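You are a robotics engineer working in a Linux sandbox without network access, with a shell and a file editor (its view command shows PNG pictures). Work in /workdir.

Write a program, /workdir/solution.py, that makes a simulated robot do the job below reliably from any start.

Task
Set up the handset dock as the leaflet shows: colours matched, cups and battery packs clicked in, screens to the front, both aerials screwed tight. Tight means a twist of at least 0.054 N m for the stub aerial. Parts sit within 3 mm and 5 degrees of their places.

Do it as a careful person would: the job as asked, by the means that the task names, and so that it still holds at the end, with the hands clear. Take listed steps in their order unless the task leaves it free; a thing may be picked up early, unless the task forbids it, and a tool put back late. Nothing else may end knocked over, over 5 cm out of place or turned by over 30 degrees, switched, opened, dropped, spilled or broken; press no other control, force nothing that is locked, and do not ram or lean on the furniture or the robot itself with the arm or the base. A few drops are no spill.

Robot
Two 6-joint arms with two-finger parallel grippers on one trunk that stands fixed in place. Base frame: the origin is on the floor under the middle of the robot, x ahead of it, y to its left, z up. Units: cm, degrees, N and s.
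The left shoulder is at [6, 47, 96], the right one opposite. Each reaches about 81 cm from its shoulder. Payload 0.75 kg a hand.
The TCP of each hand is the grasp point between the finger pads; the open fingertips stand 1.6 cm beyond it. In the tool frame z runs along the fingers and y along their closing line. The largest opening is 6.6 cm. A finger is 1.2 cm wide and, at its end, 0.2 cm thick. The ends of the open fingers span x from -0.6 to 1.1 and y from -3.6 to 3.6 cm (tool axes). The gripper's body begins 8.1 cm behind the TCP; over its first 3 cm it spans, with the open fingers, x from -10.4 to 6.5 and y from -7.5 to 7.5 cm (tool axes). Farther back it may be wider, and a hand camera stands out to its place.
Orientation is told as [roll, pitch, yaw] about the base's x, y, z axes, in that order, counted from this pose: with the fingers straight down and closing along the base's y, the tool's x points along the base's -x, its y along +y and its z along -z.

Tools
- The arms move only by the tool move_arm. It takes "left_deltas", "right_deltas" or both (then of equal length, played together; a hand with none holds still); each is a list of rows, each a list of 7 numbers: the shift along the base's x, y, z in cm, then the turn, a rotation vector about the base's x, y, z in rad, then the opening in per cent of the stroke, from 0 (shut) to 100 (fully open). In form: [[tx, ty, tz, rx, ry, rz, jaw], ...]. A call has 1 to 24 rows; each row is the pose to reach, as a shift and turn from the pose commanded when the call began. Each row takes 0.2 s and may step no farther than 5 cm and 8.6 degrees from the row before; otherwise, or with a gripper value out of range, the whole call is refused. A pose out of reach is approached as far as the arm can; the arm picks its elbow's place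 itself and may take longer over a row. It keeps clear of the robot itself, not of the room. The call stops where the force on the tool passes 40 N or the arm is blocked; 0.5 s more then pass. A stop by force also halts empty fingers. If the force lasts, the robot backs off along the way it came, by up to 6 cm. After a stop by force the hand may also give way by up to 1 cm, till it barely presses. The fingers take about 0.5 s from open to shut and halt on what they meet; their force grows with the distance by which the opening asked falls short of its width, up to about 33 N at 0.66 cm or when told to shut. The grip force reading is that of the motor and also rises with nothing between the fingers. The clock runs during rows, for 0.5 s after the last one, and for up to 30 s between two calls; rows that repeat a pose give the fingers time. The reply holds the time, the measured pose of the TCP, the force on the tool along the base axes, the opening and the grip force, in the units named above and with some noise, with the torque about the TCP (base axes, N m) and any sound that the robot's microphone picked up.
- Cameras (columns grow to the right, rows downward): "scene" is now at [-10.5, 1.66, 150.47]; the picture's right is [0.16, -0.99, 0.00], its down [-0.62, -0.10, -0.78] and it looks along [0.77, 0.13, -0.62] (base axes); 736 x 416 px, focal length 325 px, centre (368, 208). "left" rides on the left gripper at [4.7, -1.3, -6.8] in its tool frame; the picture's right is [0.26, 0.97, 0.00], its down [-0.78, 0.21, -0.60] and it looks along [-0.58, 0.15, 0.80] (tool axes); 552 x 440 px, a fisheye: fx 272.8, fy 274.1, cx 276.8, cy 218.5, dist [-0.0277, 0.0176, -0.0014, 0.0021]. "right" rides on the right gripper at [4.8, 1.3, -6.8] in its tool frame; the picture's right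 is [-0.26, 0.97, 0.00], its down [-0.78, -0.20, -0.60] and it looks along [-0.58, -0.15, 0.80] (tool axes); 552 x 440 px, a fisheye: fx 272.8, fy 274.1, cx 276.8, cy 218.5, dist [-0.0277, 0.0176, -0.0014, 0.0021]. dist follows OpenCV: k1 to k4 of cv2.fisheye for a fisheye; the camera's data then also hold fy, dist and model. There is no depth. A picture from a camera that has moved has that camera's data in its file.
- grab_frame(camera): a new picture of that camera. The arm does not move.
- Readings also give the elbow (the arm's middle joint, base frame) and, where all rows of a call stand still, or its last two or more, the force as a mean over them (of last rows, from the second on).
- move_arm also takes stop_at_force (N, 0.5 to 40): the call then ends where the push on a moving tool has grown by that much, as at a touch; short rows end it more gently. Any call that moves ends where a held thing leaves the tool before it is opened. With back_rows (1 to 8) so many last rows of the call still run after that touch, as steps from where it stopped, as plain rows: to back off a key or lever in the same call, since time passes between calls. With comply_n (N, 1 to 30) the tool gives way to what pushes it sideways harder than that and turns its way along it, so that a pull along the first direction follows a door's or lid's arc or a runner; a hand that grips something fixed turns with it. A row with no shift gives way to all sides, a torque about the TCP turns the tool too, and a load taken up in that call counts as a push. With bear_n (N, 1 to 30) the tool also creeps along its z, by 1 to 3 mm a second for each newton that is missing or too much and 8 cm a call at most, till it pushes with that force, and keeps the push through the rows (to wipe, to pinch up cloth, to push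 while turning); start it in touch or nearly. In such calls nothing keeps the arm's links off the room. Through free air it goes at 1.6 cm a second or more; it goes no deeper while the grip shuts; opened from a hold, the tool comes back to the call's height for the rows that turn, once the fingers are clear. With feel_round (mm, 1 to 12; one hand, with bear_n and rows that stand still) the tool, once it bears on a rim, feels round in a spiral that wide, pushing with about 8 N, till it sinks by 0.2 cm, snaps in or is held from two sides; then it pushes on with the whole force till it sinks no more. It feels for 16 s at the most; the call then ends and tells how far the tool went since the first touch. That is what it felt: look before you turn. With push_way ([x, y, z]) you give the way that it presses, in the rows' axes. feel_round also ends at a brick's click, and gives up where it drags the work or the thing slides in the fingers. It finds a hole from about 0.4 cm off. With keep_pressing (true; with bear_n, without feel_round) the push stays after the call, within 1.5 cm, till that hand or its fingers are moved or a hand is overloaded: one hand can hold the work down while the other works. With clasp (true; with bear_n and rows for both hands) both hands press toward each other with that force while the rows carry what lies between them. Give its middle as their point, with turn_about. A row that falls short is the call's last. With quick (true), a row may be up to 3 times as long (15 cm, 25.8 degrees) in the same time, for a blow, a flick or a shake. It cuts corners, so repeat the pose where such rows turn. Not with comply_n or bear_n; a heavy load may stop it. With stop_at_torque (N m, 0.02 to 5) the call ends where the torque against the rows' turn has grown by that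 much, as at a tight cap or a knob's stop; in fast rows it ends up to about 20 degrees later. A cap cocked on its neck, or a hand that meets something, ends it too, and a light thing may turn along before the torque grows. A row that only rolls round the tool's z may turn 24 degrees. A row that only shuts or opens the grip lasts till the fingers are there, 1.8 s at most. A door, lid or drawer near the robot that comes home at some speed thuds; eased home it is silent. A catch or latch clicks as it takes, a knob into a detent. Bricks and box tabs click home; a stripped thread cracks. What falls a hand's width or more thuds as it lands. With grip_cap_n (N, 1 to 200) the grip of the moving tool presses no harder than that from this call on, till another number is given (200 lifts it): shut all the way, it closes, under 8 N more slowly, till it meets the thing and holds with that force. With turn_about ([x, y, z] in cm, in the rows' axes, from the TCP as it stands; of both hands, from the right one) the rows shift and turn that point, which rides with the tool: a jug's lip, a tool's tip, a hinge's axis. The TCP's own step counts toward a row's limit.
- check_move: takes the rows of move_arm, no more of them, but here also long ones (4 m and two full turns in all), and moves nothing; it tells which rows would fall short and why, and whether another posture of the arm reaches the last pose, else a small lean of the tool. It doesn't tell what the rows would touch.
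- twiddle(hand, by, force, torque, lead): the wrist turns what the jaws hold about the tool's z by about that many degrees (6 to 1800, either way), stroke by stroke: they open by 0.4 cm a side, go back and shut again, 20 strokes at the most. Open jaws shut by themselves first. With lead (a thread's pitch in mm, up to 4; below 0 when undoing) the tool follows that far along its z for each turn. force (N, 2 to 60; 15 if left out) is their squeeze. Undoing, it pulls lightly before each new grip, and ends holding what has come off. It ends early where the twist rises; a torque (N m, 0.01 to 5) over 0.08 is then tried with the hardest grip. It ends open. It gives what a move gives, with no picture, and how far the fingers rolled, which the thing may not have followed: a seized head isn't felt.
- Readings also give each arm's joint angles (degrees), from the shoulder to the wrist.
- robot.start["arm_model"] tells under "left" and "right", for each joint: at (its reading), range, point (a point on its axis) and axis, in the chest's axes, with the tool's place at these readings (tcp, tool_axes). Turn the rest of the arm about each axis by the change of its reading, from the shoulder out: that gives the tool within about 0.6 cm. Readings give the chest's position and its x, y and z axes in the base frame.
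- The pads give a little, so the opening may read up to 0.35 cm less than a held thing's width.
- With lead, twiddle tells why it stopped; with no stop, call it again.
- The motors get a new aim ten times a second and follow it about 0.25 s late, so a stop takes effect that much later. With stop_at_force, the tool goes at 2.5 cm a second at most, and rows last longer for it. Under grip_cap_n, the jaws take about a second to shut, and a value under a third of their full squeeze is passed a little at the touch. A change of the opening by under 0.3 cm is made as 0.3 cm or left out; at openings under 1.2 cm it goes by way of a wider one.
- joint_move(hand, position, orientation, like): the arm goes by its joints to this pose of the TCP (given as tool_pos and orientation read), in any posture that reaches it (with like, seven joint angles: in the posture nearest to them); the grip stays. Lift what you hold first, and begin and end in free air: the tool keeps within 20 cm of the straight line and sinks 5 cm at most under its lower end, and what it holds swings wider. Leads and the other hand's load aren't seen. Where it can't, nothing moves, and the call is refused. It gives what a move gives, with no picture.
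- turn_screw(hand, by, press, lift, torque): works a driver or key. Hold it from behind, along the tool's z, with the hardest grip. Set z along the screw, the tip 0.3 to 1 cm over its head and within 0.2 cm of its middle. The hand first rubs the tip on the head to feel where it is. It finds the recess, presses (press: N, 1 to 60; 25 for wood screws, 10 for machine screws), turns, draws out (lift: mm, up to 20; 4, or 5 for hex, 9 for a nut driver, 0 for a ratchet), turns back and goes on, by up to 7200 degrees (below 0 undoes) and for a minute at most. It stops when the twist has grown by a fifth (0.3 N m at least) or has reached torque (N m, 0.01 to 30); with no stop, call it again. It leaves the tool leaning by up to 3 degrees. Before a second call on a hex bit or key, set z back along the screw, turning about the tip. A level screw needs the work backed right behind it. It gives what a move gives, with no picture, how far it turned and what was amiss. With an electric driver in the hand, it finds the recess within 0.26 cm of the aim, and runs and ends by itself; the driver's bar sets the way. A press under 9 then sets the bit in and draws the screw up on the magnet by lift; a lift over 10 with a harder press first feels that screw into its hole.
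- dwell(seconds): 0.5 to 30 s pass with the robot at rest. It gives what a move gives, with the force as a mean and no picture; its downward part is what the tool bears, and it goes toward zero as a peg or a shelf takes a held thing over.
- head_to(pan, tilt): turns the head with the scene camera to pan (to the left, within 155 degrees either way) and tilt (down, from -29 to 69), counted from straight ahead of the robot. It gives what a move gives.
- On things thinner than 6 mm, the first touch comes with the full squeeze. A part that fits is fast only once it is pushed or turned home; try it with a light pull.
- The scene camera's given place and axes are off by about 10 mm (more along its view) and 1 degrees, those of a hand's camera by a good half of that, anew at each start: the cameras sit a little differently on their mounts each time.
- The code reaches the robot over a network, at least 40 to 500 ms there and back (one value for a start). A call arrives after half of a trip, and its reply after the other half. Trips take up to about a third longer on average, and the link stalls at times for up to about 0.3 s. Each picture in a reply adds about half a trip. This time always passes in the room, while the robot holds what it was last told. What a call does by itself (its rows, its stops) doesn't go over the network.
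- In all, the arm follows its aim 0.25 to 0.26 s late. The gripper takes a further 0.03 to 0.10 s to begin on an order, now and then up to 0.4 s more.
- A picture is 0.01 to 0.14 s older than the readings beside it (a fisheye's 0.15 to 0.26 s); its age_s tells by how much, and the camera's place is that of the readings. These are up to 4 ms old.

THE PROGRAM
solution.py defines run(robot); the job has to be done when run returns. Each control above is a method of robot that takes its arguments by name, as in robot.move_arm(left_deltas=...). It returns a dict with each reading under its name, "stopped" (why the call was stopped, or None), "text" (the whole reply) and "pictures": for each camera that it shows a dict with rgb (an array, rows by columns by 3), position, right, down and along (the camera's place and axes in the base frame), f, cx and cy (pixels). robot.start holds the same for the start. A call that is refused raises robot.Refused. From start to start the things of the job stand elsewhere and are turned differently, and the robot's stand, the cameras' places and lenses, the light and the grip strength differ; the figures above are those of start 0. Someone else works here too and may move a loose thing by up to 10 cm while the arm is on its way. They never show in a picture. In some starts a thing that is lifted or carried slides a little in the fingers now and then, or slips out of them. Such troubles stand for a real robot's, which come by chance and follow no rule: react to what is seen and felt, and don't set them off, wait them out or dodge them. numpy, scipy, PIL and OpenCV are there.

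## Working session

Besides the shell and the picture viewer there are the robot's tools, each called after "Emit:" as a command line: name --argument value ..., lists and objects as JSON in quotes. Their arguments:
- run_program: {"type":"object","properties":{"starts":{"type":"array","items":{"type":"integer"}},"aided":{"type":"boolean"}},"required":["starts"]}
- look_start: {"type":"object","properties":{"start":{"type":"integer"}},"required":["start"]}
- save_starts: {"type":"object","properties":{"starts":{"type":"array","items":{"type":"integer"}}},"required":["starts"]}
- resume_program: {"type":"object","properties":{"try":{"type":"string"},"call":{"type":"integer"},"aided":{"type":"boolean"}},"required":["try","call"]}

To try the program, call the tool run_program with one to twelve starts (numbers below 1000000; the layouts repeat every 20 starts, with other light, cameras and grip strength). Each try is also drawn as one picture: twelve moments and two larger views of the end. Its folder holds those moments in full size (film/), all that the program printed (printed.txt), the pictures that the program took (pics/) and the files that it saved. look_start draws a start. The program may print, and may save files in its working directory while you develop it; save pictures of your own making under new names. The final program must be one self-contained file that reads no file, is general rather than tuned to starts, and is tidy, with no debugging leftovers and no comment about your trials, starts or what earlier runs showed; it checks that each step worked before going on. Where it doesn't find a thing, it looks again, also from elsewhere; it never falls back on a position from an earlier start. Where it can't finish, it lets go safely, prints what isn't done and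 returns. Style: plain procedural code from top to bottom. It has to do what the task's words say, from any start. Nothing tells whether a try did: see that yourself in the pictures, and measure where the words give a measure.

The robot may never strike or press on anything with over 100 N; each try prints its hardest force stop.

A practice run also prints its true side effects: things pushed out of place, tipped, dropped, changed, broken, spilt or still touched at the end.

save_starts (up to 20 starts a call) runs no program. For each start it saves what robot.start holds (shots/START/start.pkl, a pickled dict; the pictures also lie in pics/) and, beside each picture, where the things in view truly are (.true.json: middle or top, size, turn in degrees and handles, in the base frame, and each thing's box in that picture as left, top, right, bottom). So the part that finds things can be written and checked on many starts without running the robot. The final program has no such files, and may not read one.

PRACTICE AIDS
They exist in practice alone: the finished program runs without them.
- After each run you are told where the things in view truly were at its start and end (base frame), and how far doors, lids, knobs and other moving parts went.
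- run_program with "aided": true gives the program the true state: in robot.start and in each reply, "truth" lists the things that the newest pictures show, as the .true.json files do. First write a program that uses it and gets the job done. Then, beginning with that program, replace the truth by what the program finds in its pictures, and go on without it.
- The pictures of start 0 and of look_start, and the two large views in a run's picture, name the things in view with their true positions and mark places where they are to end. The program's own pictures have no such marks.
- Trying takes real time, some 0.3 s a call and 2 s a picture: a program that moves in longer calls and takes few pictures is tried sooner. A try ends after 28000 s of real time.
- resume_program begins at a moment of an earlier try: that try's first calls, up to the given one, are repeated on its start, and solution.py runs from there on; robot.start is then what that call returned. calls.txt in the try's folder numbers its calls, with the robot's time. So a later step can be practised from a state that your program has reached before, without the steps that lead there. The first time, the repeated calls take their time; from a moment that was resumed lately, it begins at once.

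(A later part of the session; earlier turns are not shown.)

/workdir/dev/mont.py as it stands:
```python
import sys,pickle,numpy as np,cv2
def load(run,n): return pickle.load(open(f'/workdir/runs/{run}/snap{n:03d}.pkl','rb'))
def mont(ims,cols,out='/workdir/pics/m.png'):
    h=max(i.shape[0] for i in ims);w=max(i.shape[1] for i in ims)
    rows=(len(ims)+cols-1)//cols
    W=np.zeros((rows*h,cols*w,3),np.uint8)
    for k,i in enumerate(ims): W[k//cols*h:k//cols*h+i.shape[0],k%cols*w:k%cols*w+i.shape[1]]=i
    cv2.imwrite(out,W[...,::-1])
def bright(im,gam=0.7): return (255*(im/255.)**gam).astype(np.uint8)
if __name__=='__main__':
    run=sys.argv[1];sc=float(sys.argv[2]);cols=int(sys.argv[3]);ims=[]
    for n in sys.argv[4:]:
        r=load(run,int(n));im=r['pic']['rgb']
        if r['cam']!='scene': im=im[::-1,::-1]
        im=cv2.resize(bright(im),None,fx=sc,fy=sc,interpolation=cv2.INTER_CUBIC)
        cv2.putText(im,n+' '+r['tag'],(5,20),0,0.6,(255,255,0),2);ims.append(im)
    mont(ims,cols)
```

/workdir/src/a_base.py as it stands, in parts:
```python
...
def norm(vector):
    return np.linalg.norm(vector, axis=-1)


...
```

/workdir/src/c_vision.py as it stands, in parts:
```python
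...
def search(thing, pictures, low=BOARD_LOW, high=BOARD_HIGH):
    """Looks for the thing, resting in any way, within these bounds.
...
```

View /workdir/pics/m.png

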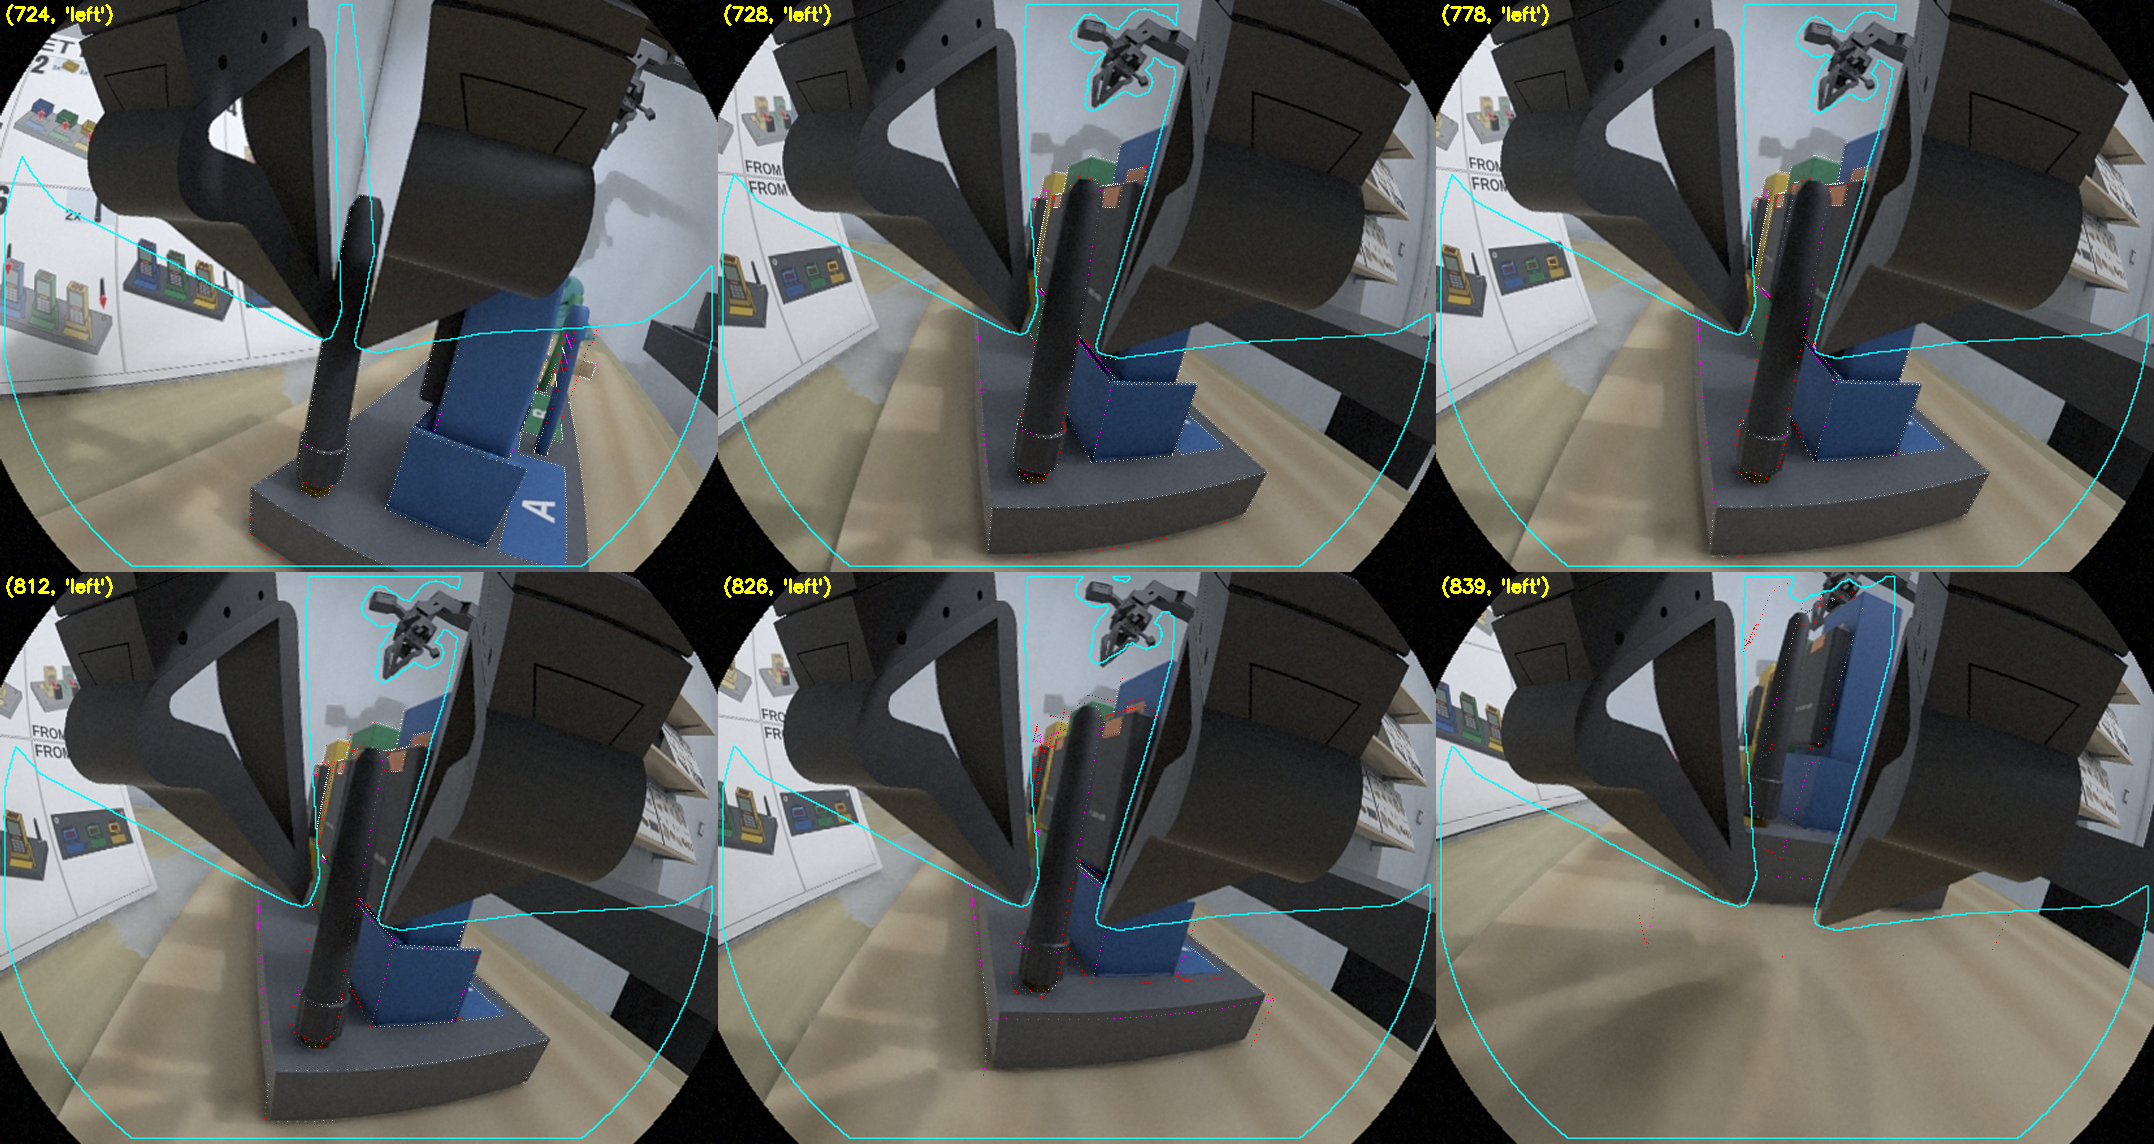

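```bash
cd /workdir && python3 dev/off.py 022_start22 1.5 2 0 f477 f482 && echo ok
```

```text
ok
```

View /workdir/pics/m.png

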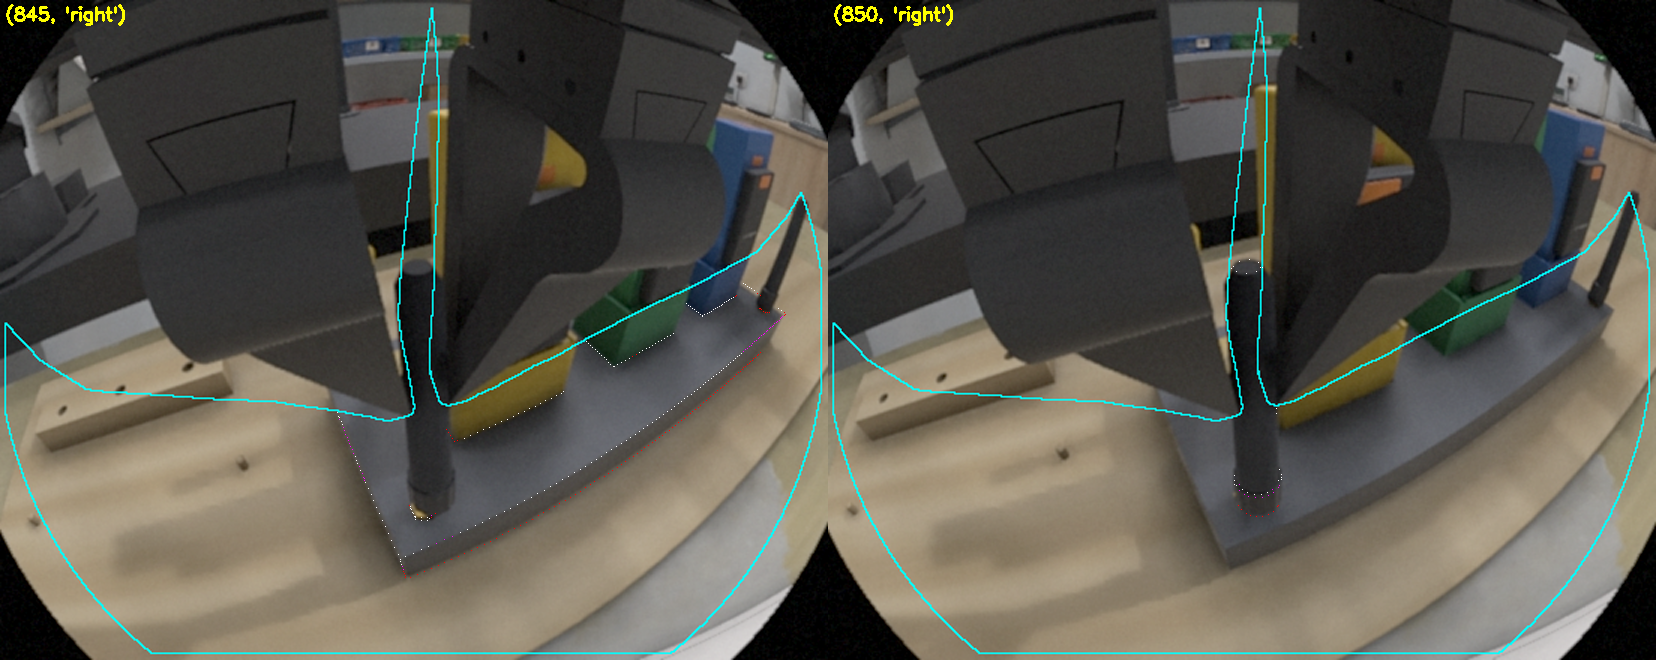

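```bash
cd /workdir && cat > dev/sup.py <<'E'
"""first-fit support against true error, by kind"""
import sys,re,glob,collections,numpy as np
G=collections.defaultdict(list);bad=[]
for f in sorted(glob.glob(f'/workdir/runs/{sys.argv[1]}*/log.txt')):
    L=open(f).read().split('\n');seen=collections.OrderedDict()
    for a,b in zip(L,L[1:]):
        m=re.match(r'\[(\d+) .* fit (\d+) \[(\d+)\] \| (.*?) (\d\.\d\d) (\d+) ',a)
        if m and 'TRUTH' in b:
            e=np.array(re.search(r'mine-true \[(.*?)\]',b)[1].split(),float)
            seen.setdefault((int(m[3]),m[4]),[]).append((float(m[5]),int(m[6]),np.linalg.norm(e),int(m[2])))
    for (n,name),v in seen.items():
        kind=[k for k in('dock','cup','handset','pack','stylus','aerial') if k in name][0];s,sh,e,k=v[0]
        if sh<=15: G[kind+' unseen'].append(s);continue
        G[kind+(' ok' if e<0.4 else ' off')].append(s)
        if kind not in('dock','aerial') and (e>=0.4 or s<0.55): bad.append(f"{f.split('/')[3][4:]} {n} f{k} {name} "+' '.join(f'{s:.2f}/{sh}/e{e:.1f}' for s,sh,e,_ in v))
for k in sorted(G): print(k,len(G[k]),np.percentile(G[k],[0,2,10,25,50,75,100]).round(2))
if len(sys.argv)>2: print('\n'.join(bad))
E
python3 dev/sup.py 022 1
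```

```text
aerial off 142 [0.   0.   0.   0.   0.46 0.82 0.96]
aerial ok 213 [0.04 0.44 0.66 0.8  0.9  0.95 0.97]
aerial unseen 14 [0.   0.   0.   0.   0.36 0.51 0.83]
cup off 1 [0. 0. 0. 0. 0. 0. 0.]
cup ok 99 [0.55 0.63 0.74 0.84 0.92 0.96 0.98]
dock off 168 [0.   0.   0.   0.   0.04 0.54 0.91]
dock ok 278 [0.   0.44 0.52 0.64 0.82 0.91 0.98]
dock unseen 1 [0. 0. 0. 0. 0. 0. 0.]
handset off 1 [0.84 0.84 0.84 0.84 0.84 0.84 0.84]
handset ok 243 [0.43 0.59 0.73 0.86 0.92 0.96 0.99]
pack off 1 [0. 0. 0. 0. 0. 0. 0.]
pack ok 95 [0.58 0.66 0.81 0.86 0.9  0.93 0.98]
stylus off 33 [0.   0.03 0.11 0.51 0.66 0.79 0.97]
stylus ok 55 [0.07 0.26 0.5  0.68 0.89 0.93 0.97]
stylus unseen 1 [0.68 0.68 0.68 0.68 0.68 0.68 0.68]
start20 600 f201 green handset 0.84/114/e0.6
start21 261 f140 pack 2 0.00/129/e6.4 0.08/132/e1.2 0.68/101/e0.1 0.09/133/e1.4 0.22/66/e1.0
start21 492 f193 green stylus 0.00/40/e0.4 0.84/16/e0.3 0.43/78/e1.5 0.58/49/e0.2 0.23/61/e1.0
start21 504 f199 green stylus 0.25/60/e0.1 0.22/66/e1.1 0.00/78/e1.9 0.01/66/e0.9 0.31/61/e1.1
start21 517 f206 green stylus 0.11/23/e2.5 0.08/86/e2.0 0.00/21/e1.8 0.27/89/e1.1 0.68/13/e1.3
start21 531 f212 green stylus 0.12/75/e2.3 0.25/13/e3.3 0.59/19/e0.9 0.17/62/e2.3 0.16/91/e1.5
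start21 535 f217 green stylus 0.53/37/e0.7 0.27/72/e2.5 0.30/79/e2.0 0.08/36/e2.1 0.06/33/e1.1
start21 539 f222 green stylus 0.76/72/e0.5
start21 545 f223 green stylus 0.36/56/e0.5 0.30/63/e1.1 0.31/70/e0.6 0.36/69/e0.8 0.36/69/e0.9
start21 555 f231 green stylus 0.05/20/e2.5 0.23/98/e1.2 0.62/37/e1.4 0.19/104/e3.1 0.65/17/e0.4
start21 559 f236 green stylus 0.82/19/e1.3
start21 563 f237 green stylus 0.73/97/e1.2 0.78/75/e0.7 0.91/63/e0.3 0.61/72/e1.5 0.62/86/e1.5
start21 567 f242 green stylus 0.82/19/e0.4
start21 577 f244 green stylus 0.36/60/e0.2 0.18/74/e1.1 0.11/61/e0.6 0.01/64/e1.6 0.50/60/e0.7
start21 580 f250 green stylus 0.62/63/e0.8 0.51/66/e1.0 0.47/73/e1.6 0.63/65/e1.0 0.37/64/e0.7
start21 590 f256 green stylus 0.64/66/e0.9 0.59/70/e0.8 0.24/63/e3.4 0.30/85/e0.6 0.55/74/e1.2
start21 603 f262 green stylus 0.62/63/e0.8 0.10/84/e1.8 0.56/78/e0.8 0.48/68/e1.3 0.39/75/e0.4
start21 616 f269 green stylus 0.48/86/e0.2 0.46/71/e0.3 0.43/80/e0.9 0.43/88/e0.3 0.51/82/e0.5
start21 646 f281 blue stylus 0.97/86/e0.4
start22 429 f193 yellow handset 0.43/390/e0.1 0.43/400/e0.1 0.54/299/e0.2 0.43/386/e0.1 0.54/314/e0.1
start22 510 f217 green stylus 0.35/35/e0.0 0.00/66/e0.7 0.15/44/e0.6 0.04/67/e0.4 0.00/49/e0.9
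start22 518 f223 green stylus 0.08/57/e2.5 0.20/73/e2.8 0.32/44/e0.7 0.10/85/e3.0 0.15/36/e1.8
start22 536 f231 green stylus 0.14/67/e2.4 0.38/77/e0.8 0.26/98/e2.0 0.41/87/e0.8 0.36/81/e2.1
start22 550 f238 green stylus 0.39/89/e2.3 0.33/97/e1.3 0.36/107/e3.5 0.18/75/e1.8 0.51/78/e2.4
start22 554 f243 green stylus 0.57/21/e2.3 0.32/82/e1.4 0.14/56/e2.0 0.26/104/e1.7 0.39/97/e2.1
start22 558 f248 green stylus 0.51/83/e2.1 0.33/30/e1.6 0.41/86/e2.0 0.37/92/e2.5 0.25/61/e2.5
start22 567 f253 green stylus 0.56/18/e2.0 0.21/69/e1.1 0.16/38/e1.8 0.14/53/e1.1 0.53/57/e1.0
start22 571 f258 green stylus 0.73/64/e0.9 0.42/89/e2.5 0.34/102/e2.2 0.60/93/e0.9 0.48/92/e0.8
start22 576 f263 green stylus 0.66/89/e0.6 0.53/93/e0.9 0.71/83/e0.4 0.70/90/e0.6 0.62/93/e0.8
start22 582 f268 green stylus 0.67/61/e0.5 0.75/64/e0.5 0.71/67/e0.5 0.51/58/e1.2 0.67/75/e1.9
start22 585 f274 green stylus 0.79/49/e0.6
start22 596 f276 green stylus 0.76/67/e0.7
start22 607 f278 green stylus 0.70/61/e0.6 0.71/67/e1.7 0.81/55/e0.5 0.54/64/e1.5 0.56/68/e1.6
start22 622 f290 blue stylus 0.52/64/e0.2 0.85/17/e0.6 0.33/86/e2.1 0.43/88/e0.9 0.93/39/e0.3
start22 654 f310 yellow stylus 0.07/66/e0.3 0.84/16/e0.4 0.29/28/e0.4 0.78/63/e1.0 0.38/87/e1.1
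start22 658 f315 yellow stylus 0.89/87/e0.7
start22 664 f316 yellow stylus 0.76/89/e0.5
start22 673 f317 yellow stylus 0.92/42/e0.4
start25 136 f101 blue cup 0.00/106/e8.9 0.04/68/e2.1 0.14/54/e1.2 0.01/75/e4.4 0.00/61/e2.0
start25 542 f242 green stylus 0.95/90/e0.4
start25 559 f250 green stylus 0.58/56/e0.8 0.72/58/e0.8 0.68/57/e0.2 0.56/58/e0.5 0.61/59/e0.5
start25 590 f273 blue stylus 0.89/25/e0.4
start25 621 f289 yellow stylus 0.97/88/e0.5
start33 438 f167 yellow handset 0.52/297/e0.0 0.50/308/e0.2 0.51/296/e0.0 0.49/313/e0.1 0.52/297/e0.1
start33 442 f172 yellow handset 0.53/436/e0.1 0.52/439/e0.1 0.54/435/e0.1 0.53/438/e0.1 0.53/435/e0.1
start33 548 f218 green stylus 0.35/45/e0.2 0.44/31/e1.4 0.50/85/e0.3 0.62/65/e0.0 0.43/78/e0.7
```

```bash
cd /workdir && wc -l src/*.py && cat src/a_base.py && cat src/b_shapes.py
```

```text
   160 src/a_base.py
   211 src/b_shapes.py
   443 src/c_vision.py
   395 src/d_motion.py
   116 src/dev.py
   155 src/e_a_plan.py
   194 src/e_b_handle.py
   153 src/e_bb_seat.py
   259 src/e_c_job.py
   139 src/x_2.py
   226 src/x_3.py
    38 src/x_cups.py
    15 src/x_shots.py
    29 src/x_step.py
  2533 total
"""Sets up the handset dock as its leaflet shows.

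The dock is found with the scene camera and then serves to calibrate both arms and their
cameras. All poses are told in the frame in which the dock stood at first: the origin on the
board under its middle, x to its back, y to bay A, z up. Lengths are in cm, angles in rad.
"""
import cv2
import numpy as np
from scipy.linalg import block_diag
from scipy.optimize import least_squares
from scipy.spatial import ConvexHull
from scipy.spatial.transform import Rotation

HANDS = ("left", "right")
X, Y, Z = np.eye(3)
RANDOM = np.random.default_rng(1)
LINK = {}      # the robot and its last readings
ARM = {}       # for each hand: calibration, commanded joints and opening
THINGS = {}    # every thing by its name: its shape and where it is
cv2.setNumThreads(1)


# ---------------------------------------------------------------- frames

def frame(axes=np.eye(3), place=(0, 0, 0)):
    axes, place = np.asarray(axes, float), np.asarray(place, float)
    pose = np.zeros(np.broadcast_shapes(axes.shape[:-2], place.shape[:-1]) + (4, 4))
    pose[..., :3, :3], pose[..., :3, 3], pose[..., 3, 3] = axes, place, 1
    return pose


def shift(*place):
    return frame(place=place)


def rot(vector):
    vector = np.asarray(vector, float)
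    return Rotation.from_rotvec(vector.reshape(-1, 3)).as_matrix().reshape(vector.shape + (3,))


def turn(axis, degrees):
    return frame(rot(np.multiply.outer(np.radians(degrees), axis)))


def inv(pose):
    back = np.swapaxes(pose[..., :3, :3], -1, -2)
    return frame(back, -(back @ pose[..., :3, 3:])[..., 0])


def apply(pose, points):
    points = np.asarray(points, float)
    if points.ndim == 1:
        return pose[..., :3, :3] @ points + pose[..., :3, 3]
    return points @ np.swapaxes(pose[..., :3, :3], -1, -2) + pose[..., None, :3, 3]


def moved(pose, step, pivot):
    """The pose shifted by step[:3] and turned by the vector step[3:] about the pivot."""
    step = np.asarray(step, float)
    axes = rot(step[..., 3:])
    return frame(axes, step[..., :3] + pivot - (axes @ np.asarray(pivot, float)[..., None])[..., 0]) @ pose


def lifted(pose, height):
    return frame(place=np.multiply.outer(height, Z)) @ pose


def between(first, second, point=(0, 0, 0)):
    """The shift of a point that rides on the pose, and the turn, from the first pose to the second."""
    swing = Rotation.from_matrix(second[:3, :3] @ first[:3, :3].T).as_rotvec()
    return np.r_[apply(second, point) - apply(first, point), swing]


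def norm(vector):
    return np.linalg.norm(vector, axis=-1)


def unit(vector):
    return vector / (norm(vector)[..., None] + 1e-12)


def grid(*axes):
    return np.stack(np.meshgrid(*axes, indexing="ij"), -1).reshape(-1, len(axes))


# ---------------------------------------------------------------- the arms

SHOULDER = {"left": shift(6, 47, 96), "right": shift(6, -47, 96)}
JOINT_SIGNS = {"left": np.array([-1, 1, 1, -1, 1, -1]), "right": np.ones(6)}
UPPER_ARM, FOREARM, HAND_LENGTH = np.array([5.955, 0, 30]), 30.0, 19.98
STRAIGHT_DOWN = np.diag([-1.0, 1, -1])
MOUNT = {"left": frame(rot([-0.5435, -0.4187, 1.2644]), [4.667, -1.242, -6.841]),
         "right": frame(rot([-0.4479, -0.5825, 1.7594]), [4.674, 1.295, -6.809])}
STIFFNESS = np.array([55, 220, 220, 48, 60, 24])               # N m / rad
PLAY = np.radians([0.26, 0.7, 0.33, 0.1, 0.08, 0.18])          # how far each joint trails its aim
SAG = np.radians([0, 0.022, 0.017, 0.029, 0.02, 0])            # how far it sags for each cm of lever
CLOSE_ENOUGH = np.radians([0.05, 0.08, 0.08, 0.15, 0.12, 0.2])
PARKED = np.radians([0, -22, 103, 0, 80, 0])
WIDEST = 6.6
PAD = np.array([0.2, 0, 1.0])                                  # where the pads bear, in tool axes
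FINGER = np.array([[1.68, 0.43, 0.03, 0.5], [-1, 1.33, 0.28, 1.45], [-3, 2.0, 0.47, 2.3],
                   [-5, 2.68, 0.66, 3.9], [-8.1, 2.68, 0.3, 3.9]])   # z, half width, inner and outer face


def links(joints):
    """Elbow, wrist and tool pose as seen from the shoulder."""
    def about(axis, k):
        return rot(joints[..., k, None] * axis)
    axes = about(Z, 0) @ about(Y, 1)
    elbow = axes @ UPPER_ARM
    axes = axes @ about(Y, 2)
    wrist = elbow + FOREARM * axes[..., 2]
    axes = axes @ about(Z, 3) @ about(Y, 4) @ about(Z, 5)
    return elbow, wrist, frame(axes, wrist + HAND_LENGTH * axes[..., 2])


def solve_joints(pose):
    """Joint angles for a tool pose as seen from the shoulder; nan where it is out of reach."""
    wrist = pose[..., :3, 3] - HAND_LENGTH * pose[..., :3, 2]
    upper, kink = norm(UPPER_ARM), np.arctan2(UPPER_ARM[0], UPPER_ARM[2])
    cosine = (norm(wrist) ** 2 - upper ** 2 - FOREARM ** 2) / (2 * upper * FOREARM)
    bend = np.arccos(np.clip(cosine, -1, 1))
    waist = np.arctan2(wrist[..., 1], wrist[..., 0])
    lift = (np.arctan2(norm(wrist[..., :2]), wrist[..., 2]) - kink
            - np.arctan2(FOREARM * np.sin(bend), upper + FOREARM * np.cos(bend)))
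    forearm = rot(waist[..., None] * Z) @ rot((lift + bend + kink)[..., None] * Y)
    rest = np.swapaxes(forearm, -1, -2) @ pose[..., :3, :3]
    joints = np.stack([waist, lift, bend + kink, np.arctan2(rest[..., 1, 2], rest[..., 0, 2]),
                       np.arccos(np.clip(rest[..., 2, 2], -1, 1)), np.arctan2(rest[..., 2, 1], -rest[..., 2, 0])], -1)
    return np.where(np.abs(cosine)[..., None] <= 1, joints, np.nan)


def sensed(hand):
    """The joint angles that the motors report."""
    reading = LINK["reading"]
    axes = Rotation.from_euler("xyz", reading[hand + "_orientation"], degrees=True).as_matrix() @ STRAIGHT_DOWN
    return solve_joints(inv(SHOULDER[hand]) @ frame(axes, reading[hand + "_tool_pos"]))


def tool(hand, joints=None):
    """Where the tool truly is when the motors report these joint angles."""
    joints = sensed(hand) if joints is None else joints
    return ARM[hand]["base"] @ links(joints + ARM[hand]["offset"])[2]


def joints_for(hand, pose):
    return solve_joints(inv(ARM[hand]["base"]) @ pose) - ARM[hand]["offset"]


def strain(joints, straightest=35):
    """A cost that grows towards the joints' limits and the stretched arm, and is infinite beyond."""
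    angle = np.degrees(joints)
    lowest, highest = np.array([-100, -90, straightest, -165, 20, -165]), np.array([100, 66, 150, 165, 112, 165])
    room = np.minimum(angle - lowest, highest - angle)
    cost = (np.maximum(1 - room / [10, 6, 25, 25, 15, 20], 0) ** 2).sum(-1)
    return np.where((room >= 0).all(-1), cost, np.inf)


def opening(hand):
    return LINK["reading"][hand + "_finger_gap"]


# ---------------------------------------------------------------- the kit

PAINT = dict(blue=(42, 70, 118), green=(42, 92, 58), yellow=(140, 115, 40), black=(34, 35, 36), orange=(180, 110, 62),
             grey=(60, 64, 69), hole=(16, 16, 17), brass=(125, 105, 48), wood=(128, 115, 87), table=(122, 117, 88),
             panel=(40, 38, 32), screen=(85, 95, 80), window=(70, 32, 32))
TINTS = ("other", "blue", "green", "yellow", "black", "orange")
BAYS = {"blue": 11.0, "green": 1.0, "yellow": -9.0}
STUDS = {"left": (4.43, 14.8), "right": (4.43, -14.8)}
DOCK_TOP, POCKET_DEPTH, CUP_FLOOR, BAY_FLOOR, NUT_HEIGHT, STUD_HEIGHT = 2.92, 0.68, 0.8, 0.36, 0.28, 1.05
HOLE_DEPTH, CUP_HEIGHT, BAY_MIDDLE, PACK_PROUD = 2.22, 4.2, 7.21, 0.45
BOARD_LOW, BOARD_HIGH, BOARD_THICKNESS = np.array([-18.5, -43]), np.array([11.5, 43]), 0.6


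def box(xs, ys, zs, bevel=0):
    """The corners of a box with these bounds and with its edges bevelled."""
    points = grid(xs, ys, zs)
    inward = np.sign(points.mean(0) - points)
    return np.vstack([points + bevel * inward * (1 - axis) for axis in np.eye(3)])


def rod(x, y, *profile, sides=24):
    """The corners of an upright rod that has these heights and radii."""
    angles = 2 * np.pi * np.arange(sides) / sides
    return np.array([[x + radius * np.cos(angle), y + radius * np.sin(angle), z] for z, radius in profile for angle in angles])


def label(xs, ys, zs, facing):
    """The corners of a patch of paint, which is taken as a very flat pyramid."""
    return np.vstack([grid(xs, ys, zs), grid(xs, ys, zs).mean(0) + 0.02 * facing])


def dock_solids():
    top, floor = DOCK_TOP, DOCK_TOP - POCKET_DEPTH
    solids = [(box((side * 6, side * 1.95), (-16.5, 16.5), (0, top)), "grey") for side in (-1, 1)]
    cuts = [-16.5] + sorted(y + side * 3.14 for y in BAYS.values() for side in (-1, 1)) + [16.5]
    solids += [(box((-1.95, 1.95), cuts[k:k + 2], (0, floor if k % 2 else top)), "grey") for k in range(7)]
    for colour, y in BAYS.items():
        solids += [(label((-5.02, -2.38), (y - 4.1, y + 3.13), [top], Z), colour),
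                   (rod(-3.6, y - 5, (top, 0.42), (top + 0.01, 0), sides=12), "hole")]
        solids += [(label((-0.31, 0.31), (y + k - 0.16, y + k + 0.16), [floor], Z), "brass") for k in (-0.8, 0, 0.8)]
    for x, y in STUDS.values():
        solids += [(rod(x, y, (top, 0.55), (top + NUT_HEIGHT, 0.55), sides=6), "brass"),
                   (rod(x, y, (top, 0.22), (top + STUD_HEIGHT, 0.22), sides=12), "brass")]
    return solids


def cup_solids(colour):
    solids = [box((-1.9, 1.9), (-3.1, 3.1), (0, CUP_FLOOR), 0.08), box((-1.9, -1.52), (-2.68, 2.68), (CUP_FLOOR, 2.57)),
              np.vstack([box((1.9, inner), (-2.68, 2.68), (CUP_FLOOR, top)) for inner, top in ((1.38, 3.95), (1.6, 4.2))])]
    solids += [np.vstack([box((-1.9, 1.9), (side * 3.1, side * inner), (CUP_FLOOR, top)) for inner, top in ((2.68, 3.95), (2.88, 4.2))])
               for side in (-1, 1)]
    return [(points, colour) for points in solids]


def handset_solids(colour):
    solids = [box((-1.3, 1.3), (-2.58, 2.58), ends, 0.15) for ends in ((0, 4.09), (10.33, 13))]
    solids += [box((-1.3, 1.3), (side * 2.58, side * 1.89), (0.3, 12.7), 0.1) for side in (-1, 1)]
    solids += [box((-1.3, BAY_FLOOR), (-2.58, 2.58), (0.3, 12.7), 0.14)]
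    return [(points, colour) for points in solids] + [
        (label([BAY_FLOOR], (-1.59, 1.59), (4.39, 10), X), "black"), (label([1.3], (-0.91, 0.91), (10.72, 11.35), X), "orange"),
        (label([-1.3], (-2.33, 2.33), (0.7, 12.33), -X), "panel"), (label([-1.32], (-2.02, 2.02), (7.35, 12), -X), "screen"),
        (label((-0.68, 0.68), (-1.68, 1.68), [13], Z), "window")]


def pack_solids():
    return [(box((0, 1.2), (-1.8, 1.8), (-3.02, 3.02), 0.08), "black"), (box((1, 1.8), (-2.09, 2.09), (-3.29, 3.29), 0.09), "black"),
            (label([1.8], (-0.93, 0.93), (2.29, 3.21), X), "orange")]


def stylus_solids(colour):
    return [(rod(0, 0, (0, 0.2), (0.5, 0.36), (8.4, 0.36)), colour), (rod(0, 0, (8.4, 0.52), (9.8, 0.52), (10, 0.33)), colour)]


def aerial_solids():
    return [(rod(0, 0, (0, 0.79), (1.45, 0.79)), "black"), (rod(0, 0, (1.45, 0.68), (8.85, 0.48), (9.2, 0.27)), "black")]


def outline(hull):
    """Rows for points along the edges of a convex solid: place, direction, and the normals of the two faces that meet there."""
    rows = [np.zeros((0, 12))]
    for facet, k in grid(np.arange(len(hull.simplices)), np.arange(3)):
        normals = hull.equations[[facet, hull.neighbors[facet, k]], :3]
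        if facet < hull.neighbors[facet, k] and norm(normals[0] - normals[1]) > 0.2:
            start, end = hull.points[np.delete(hull.simplices[facet], k)]
            axis = np.abs(end - start).argmax()
            spacing = max(0.2, np.ptp(hull.points, axis=0).max() / 100)
            low, high = sorted([start[axis] / spacing + 0.37, end[axis] / spacing + 0.37])
            shares = ((np.arange(np.ceil(low), high) - 0.37) * spacing - start[axis]) / (end - start)[axis]
            rest = np.r_[(end - start) / norm(end - start), normals.ravel()]
            rows.append(np.c_[start + np.outer(shares, end - start), np.tile(rest, (len(shares), 1))])
    return np.vstack(rows)


def add_thing(name, kind, solids):
    """Enters a thing that is made of convex solids, each given by its corners and its paint."""
    hulls, paints = [ConvexHull(points) for points, _ in solids], [paint for _, paint in solids]
    planes = [np.unique(hull.equations.round(6), axis=0) for hull in hulls]
    edges = np.vstack([outline(hull) for hull in hulls])
    low, high = np.array([hull.min_bound for hull in hulls]), np.array([hull.max_bound for hull in hulls])
    THINGS[name] = dict(
        name=name, kind=kind, is_rod=kind in ("stylus", "aerial"), low=low, high=high,
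        middle=(low.min(0) + high.max(0)) / 2, half=(high.max(0) - low.min(0)) / 2,
        planes=np.vstack(planes), owner=np.repeat(np.arange(len(planes)), [len(some) for some in planes]),
        outline=edges[np.unique(np.c_[edges[:, :3], edges[:, 6:9] + edges[:, 9:]].round(3), axis=0, return_index=True)[1]],
        paint=np.log(np.array([PAINT[paint] for paint in paints]) + 10.0),
        tint=np.array([TINTS.index(paint) if paint in TINTS else 0 for paint in paints]), on=None, at=None, last_seen=None, failed=[])


def add_kit():
    add_thing("table", "ground", [(box((-22, 50), (-65, 65), (-3, -BOARD_THICKNESS)), "table")])
    add_thing("board", "ground", [(box(*zip(BOARD_LOW, BOARD_HIGH), (-BOARD_THICKNESS, 0)), "wood")])
    add_thing("rack", "fixture", [(box((-12, -9), (-38.5, -22.5), (0, 2.15)), "wood")])
    add_thing("dock", "fixture", dock_solids())
    for thing in THINGS.values():
        thing["at"] = np.eye(4)
    for colour in BAYS:
        add_thing(colour + " handset", "handset", handset_solids(colour))
        add_thing(colour + " cup", "cup", cup_solids(colour))
        add_thing(colour + " stylus", "stylus", stylus_solids(colour))
    for number in "123":
        add_thing("pack " + number, "pack", pack_solids())
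    for number in "12":
        add_thing("aerial " + number, "aerial", aerial_solids())


def of_kind(*kinds):
    return [thing for thing in THINGS.values() if thing["kind"] in kinds]


def parts():
    return of_kind("handset", "cup", "stylus", "pack", "aerial")


def anchor(name):
    """The pose of what a thing rides on: a hand, another thing, or (None) the room."""
    if name in HANDS:
        return tool(name)
    return np.eye(4) if name is None else where(THINGS[name])


def where(thing):
    return anchor(thing["on"]) @ thing["at"]


def set_pose(thing, pose):
    thing["at"] = inv(anchor(thing["on"])) @ pose


def attach(thing, name, pose=None):
    pose = where(thing) if pose is None else pose
    thing["on"] = name
    set_pose(thing, pose)


def rides_on(thing, name):
    return thing["on"] == name or (thing["on"] in THINGS and rides_on(THINGS[thing["on"]], name))


def is_placed(thing):
    return thing["at"] is not None and (thing["on"] not in THINGS or is_placed(THINGS[thing["on"]]))


def placed():
    return [thing for thing in THINGS.values() if is_placed(thing)]


def centre(thing):
    return apply(where(thing), thing["middle"])


def corners(thing):
    return thing["middle"] + thing["half"] * grid(*[(-1, 1)] * 3)


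def riders(thing):
    return [other for other in THINGS.values() if other["on"] == thing["name"]]


def overhang(thing, poses):
    """How far what rides on the thing reaches below the thing itself in these poses."""
    points = np.vstack([corners(thing)] + [apply(other["at"], corners(other)) for other in riders(thing)])
    heights = apply(poses, points)[..., 2]
    return heights[..., :8].min(-1) - heights.min(-1)


def ground_height(places):
    """The height of the table, the board or the dock under these places."""
    on_board = ((places[..., :2] > BOARD_LOW) & (places[..., :2] < BOARD_HIGH)).all(-1)
    on_dock = (np.abs(apply(inv(where(THINGS["dock"])), places)[..., :2]) < THINGS["dock"]["half"][:2]).all(-1)
    return np.where(on_dock, DOCK_TOP, np.where(on_board, 0, -BOARD_THICKNESS))


# For each kind, the ways it can rest: which of its axes then points up, and what it costs to set it down so.
RESTS = dict(handset=[(X, 0.0), (Z, 0.5), (-X, 0.2), (Y, None), (-Y, None)],
             cup=[(Z, 0.0), (Y, 0.3), (-Y, 0.3), (X, 0.3), (-X, 0.3), (-Z, None)],
             pack=[(X, 0.0), (-X, None), (Z, 1.0), (-Z, 1.0)],
             aerial=[(Z, 0.5), (X, None)],
             stylus=[(Z, None), (X, 1.0)])


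def resting(thing, up, places):
    """Poses of the thing with this axis up and its middle over the places (x, y, yaw in degrees)."""
    tip = np.cross(up, Z) * np.pi / 2 if abs(up @ Z) < 0.5 else X * np.pi * (up @ Z < 0)
    spots = places * [1, 1, 0]
    spots[:, 2] = ground_height(spots) + abs(up @ thing["half"])
    if thing["kind"] == "stylus" and up @ Z > 0.5:
        spots[:, 2] += 0.4
    poses = frame(place=spots) @ turn(Z, places[:, 2]) @ frame(rot(tip)) @ shift(*-thing["middle"])
    return lifted(poses, overhang(thing, poses))
```

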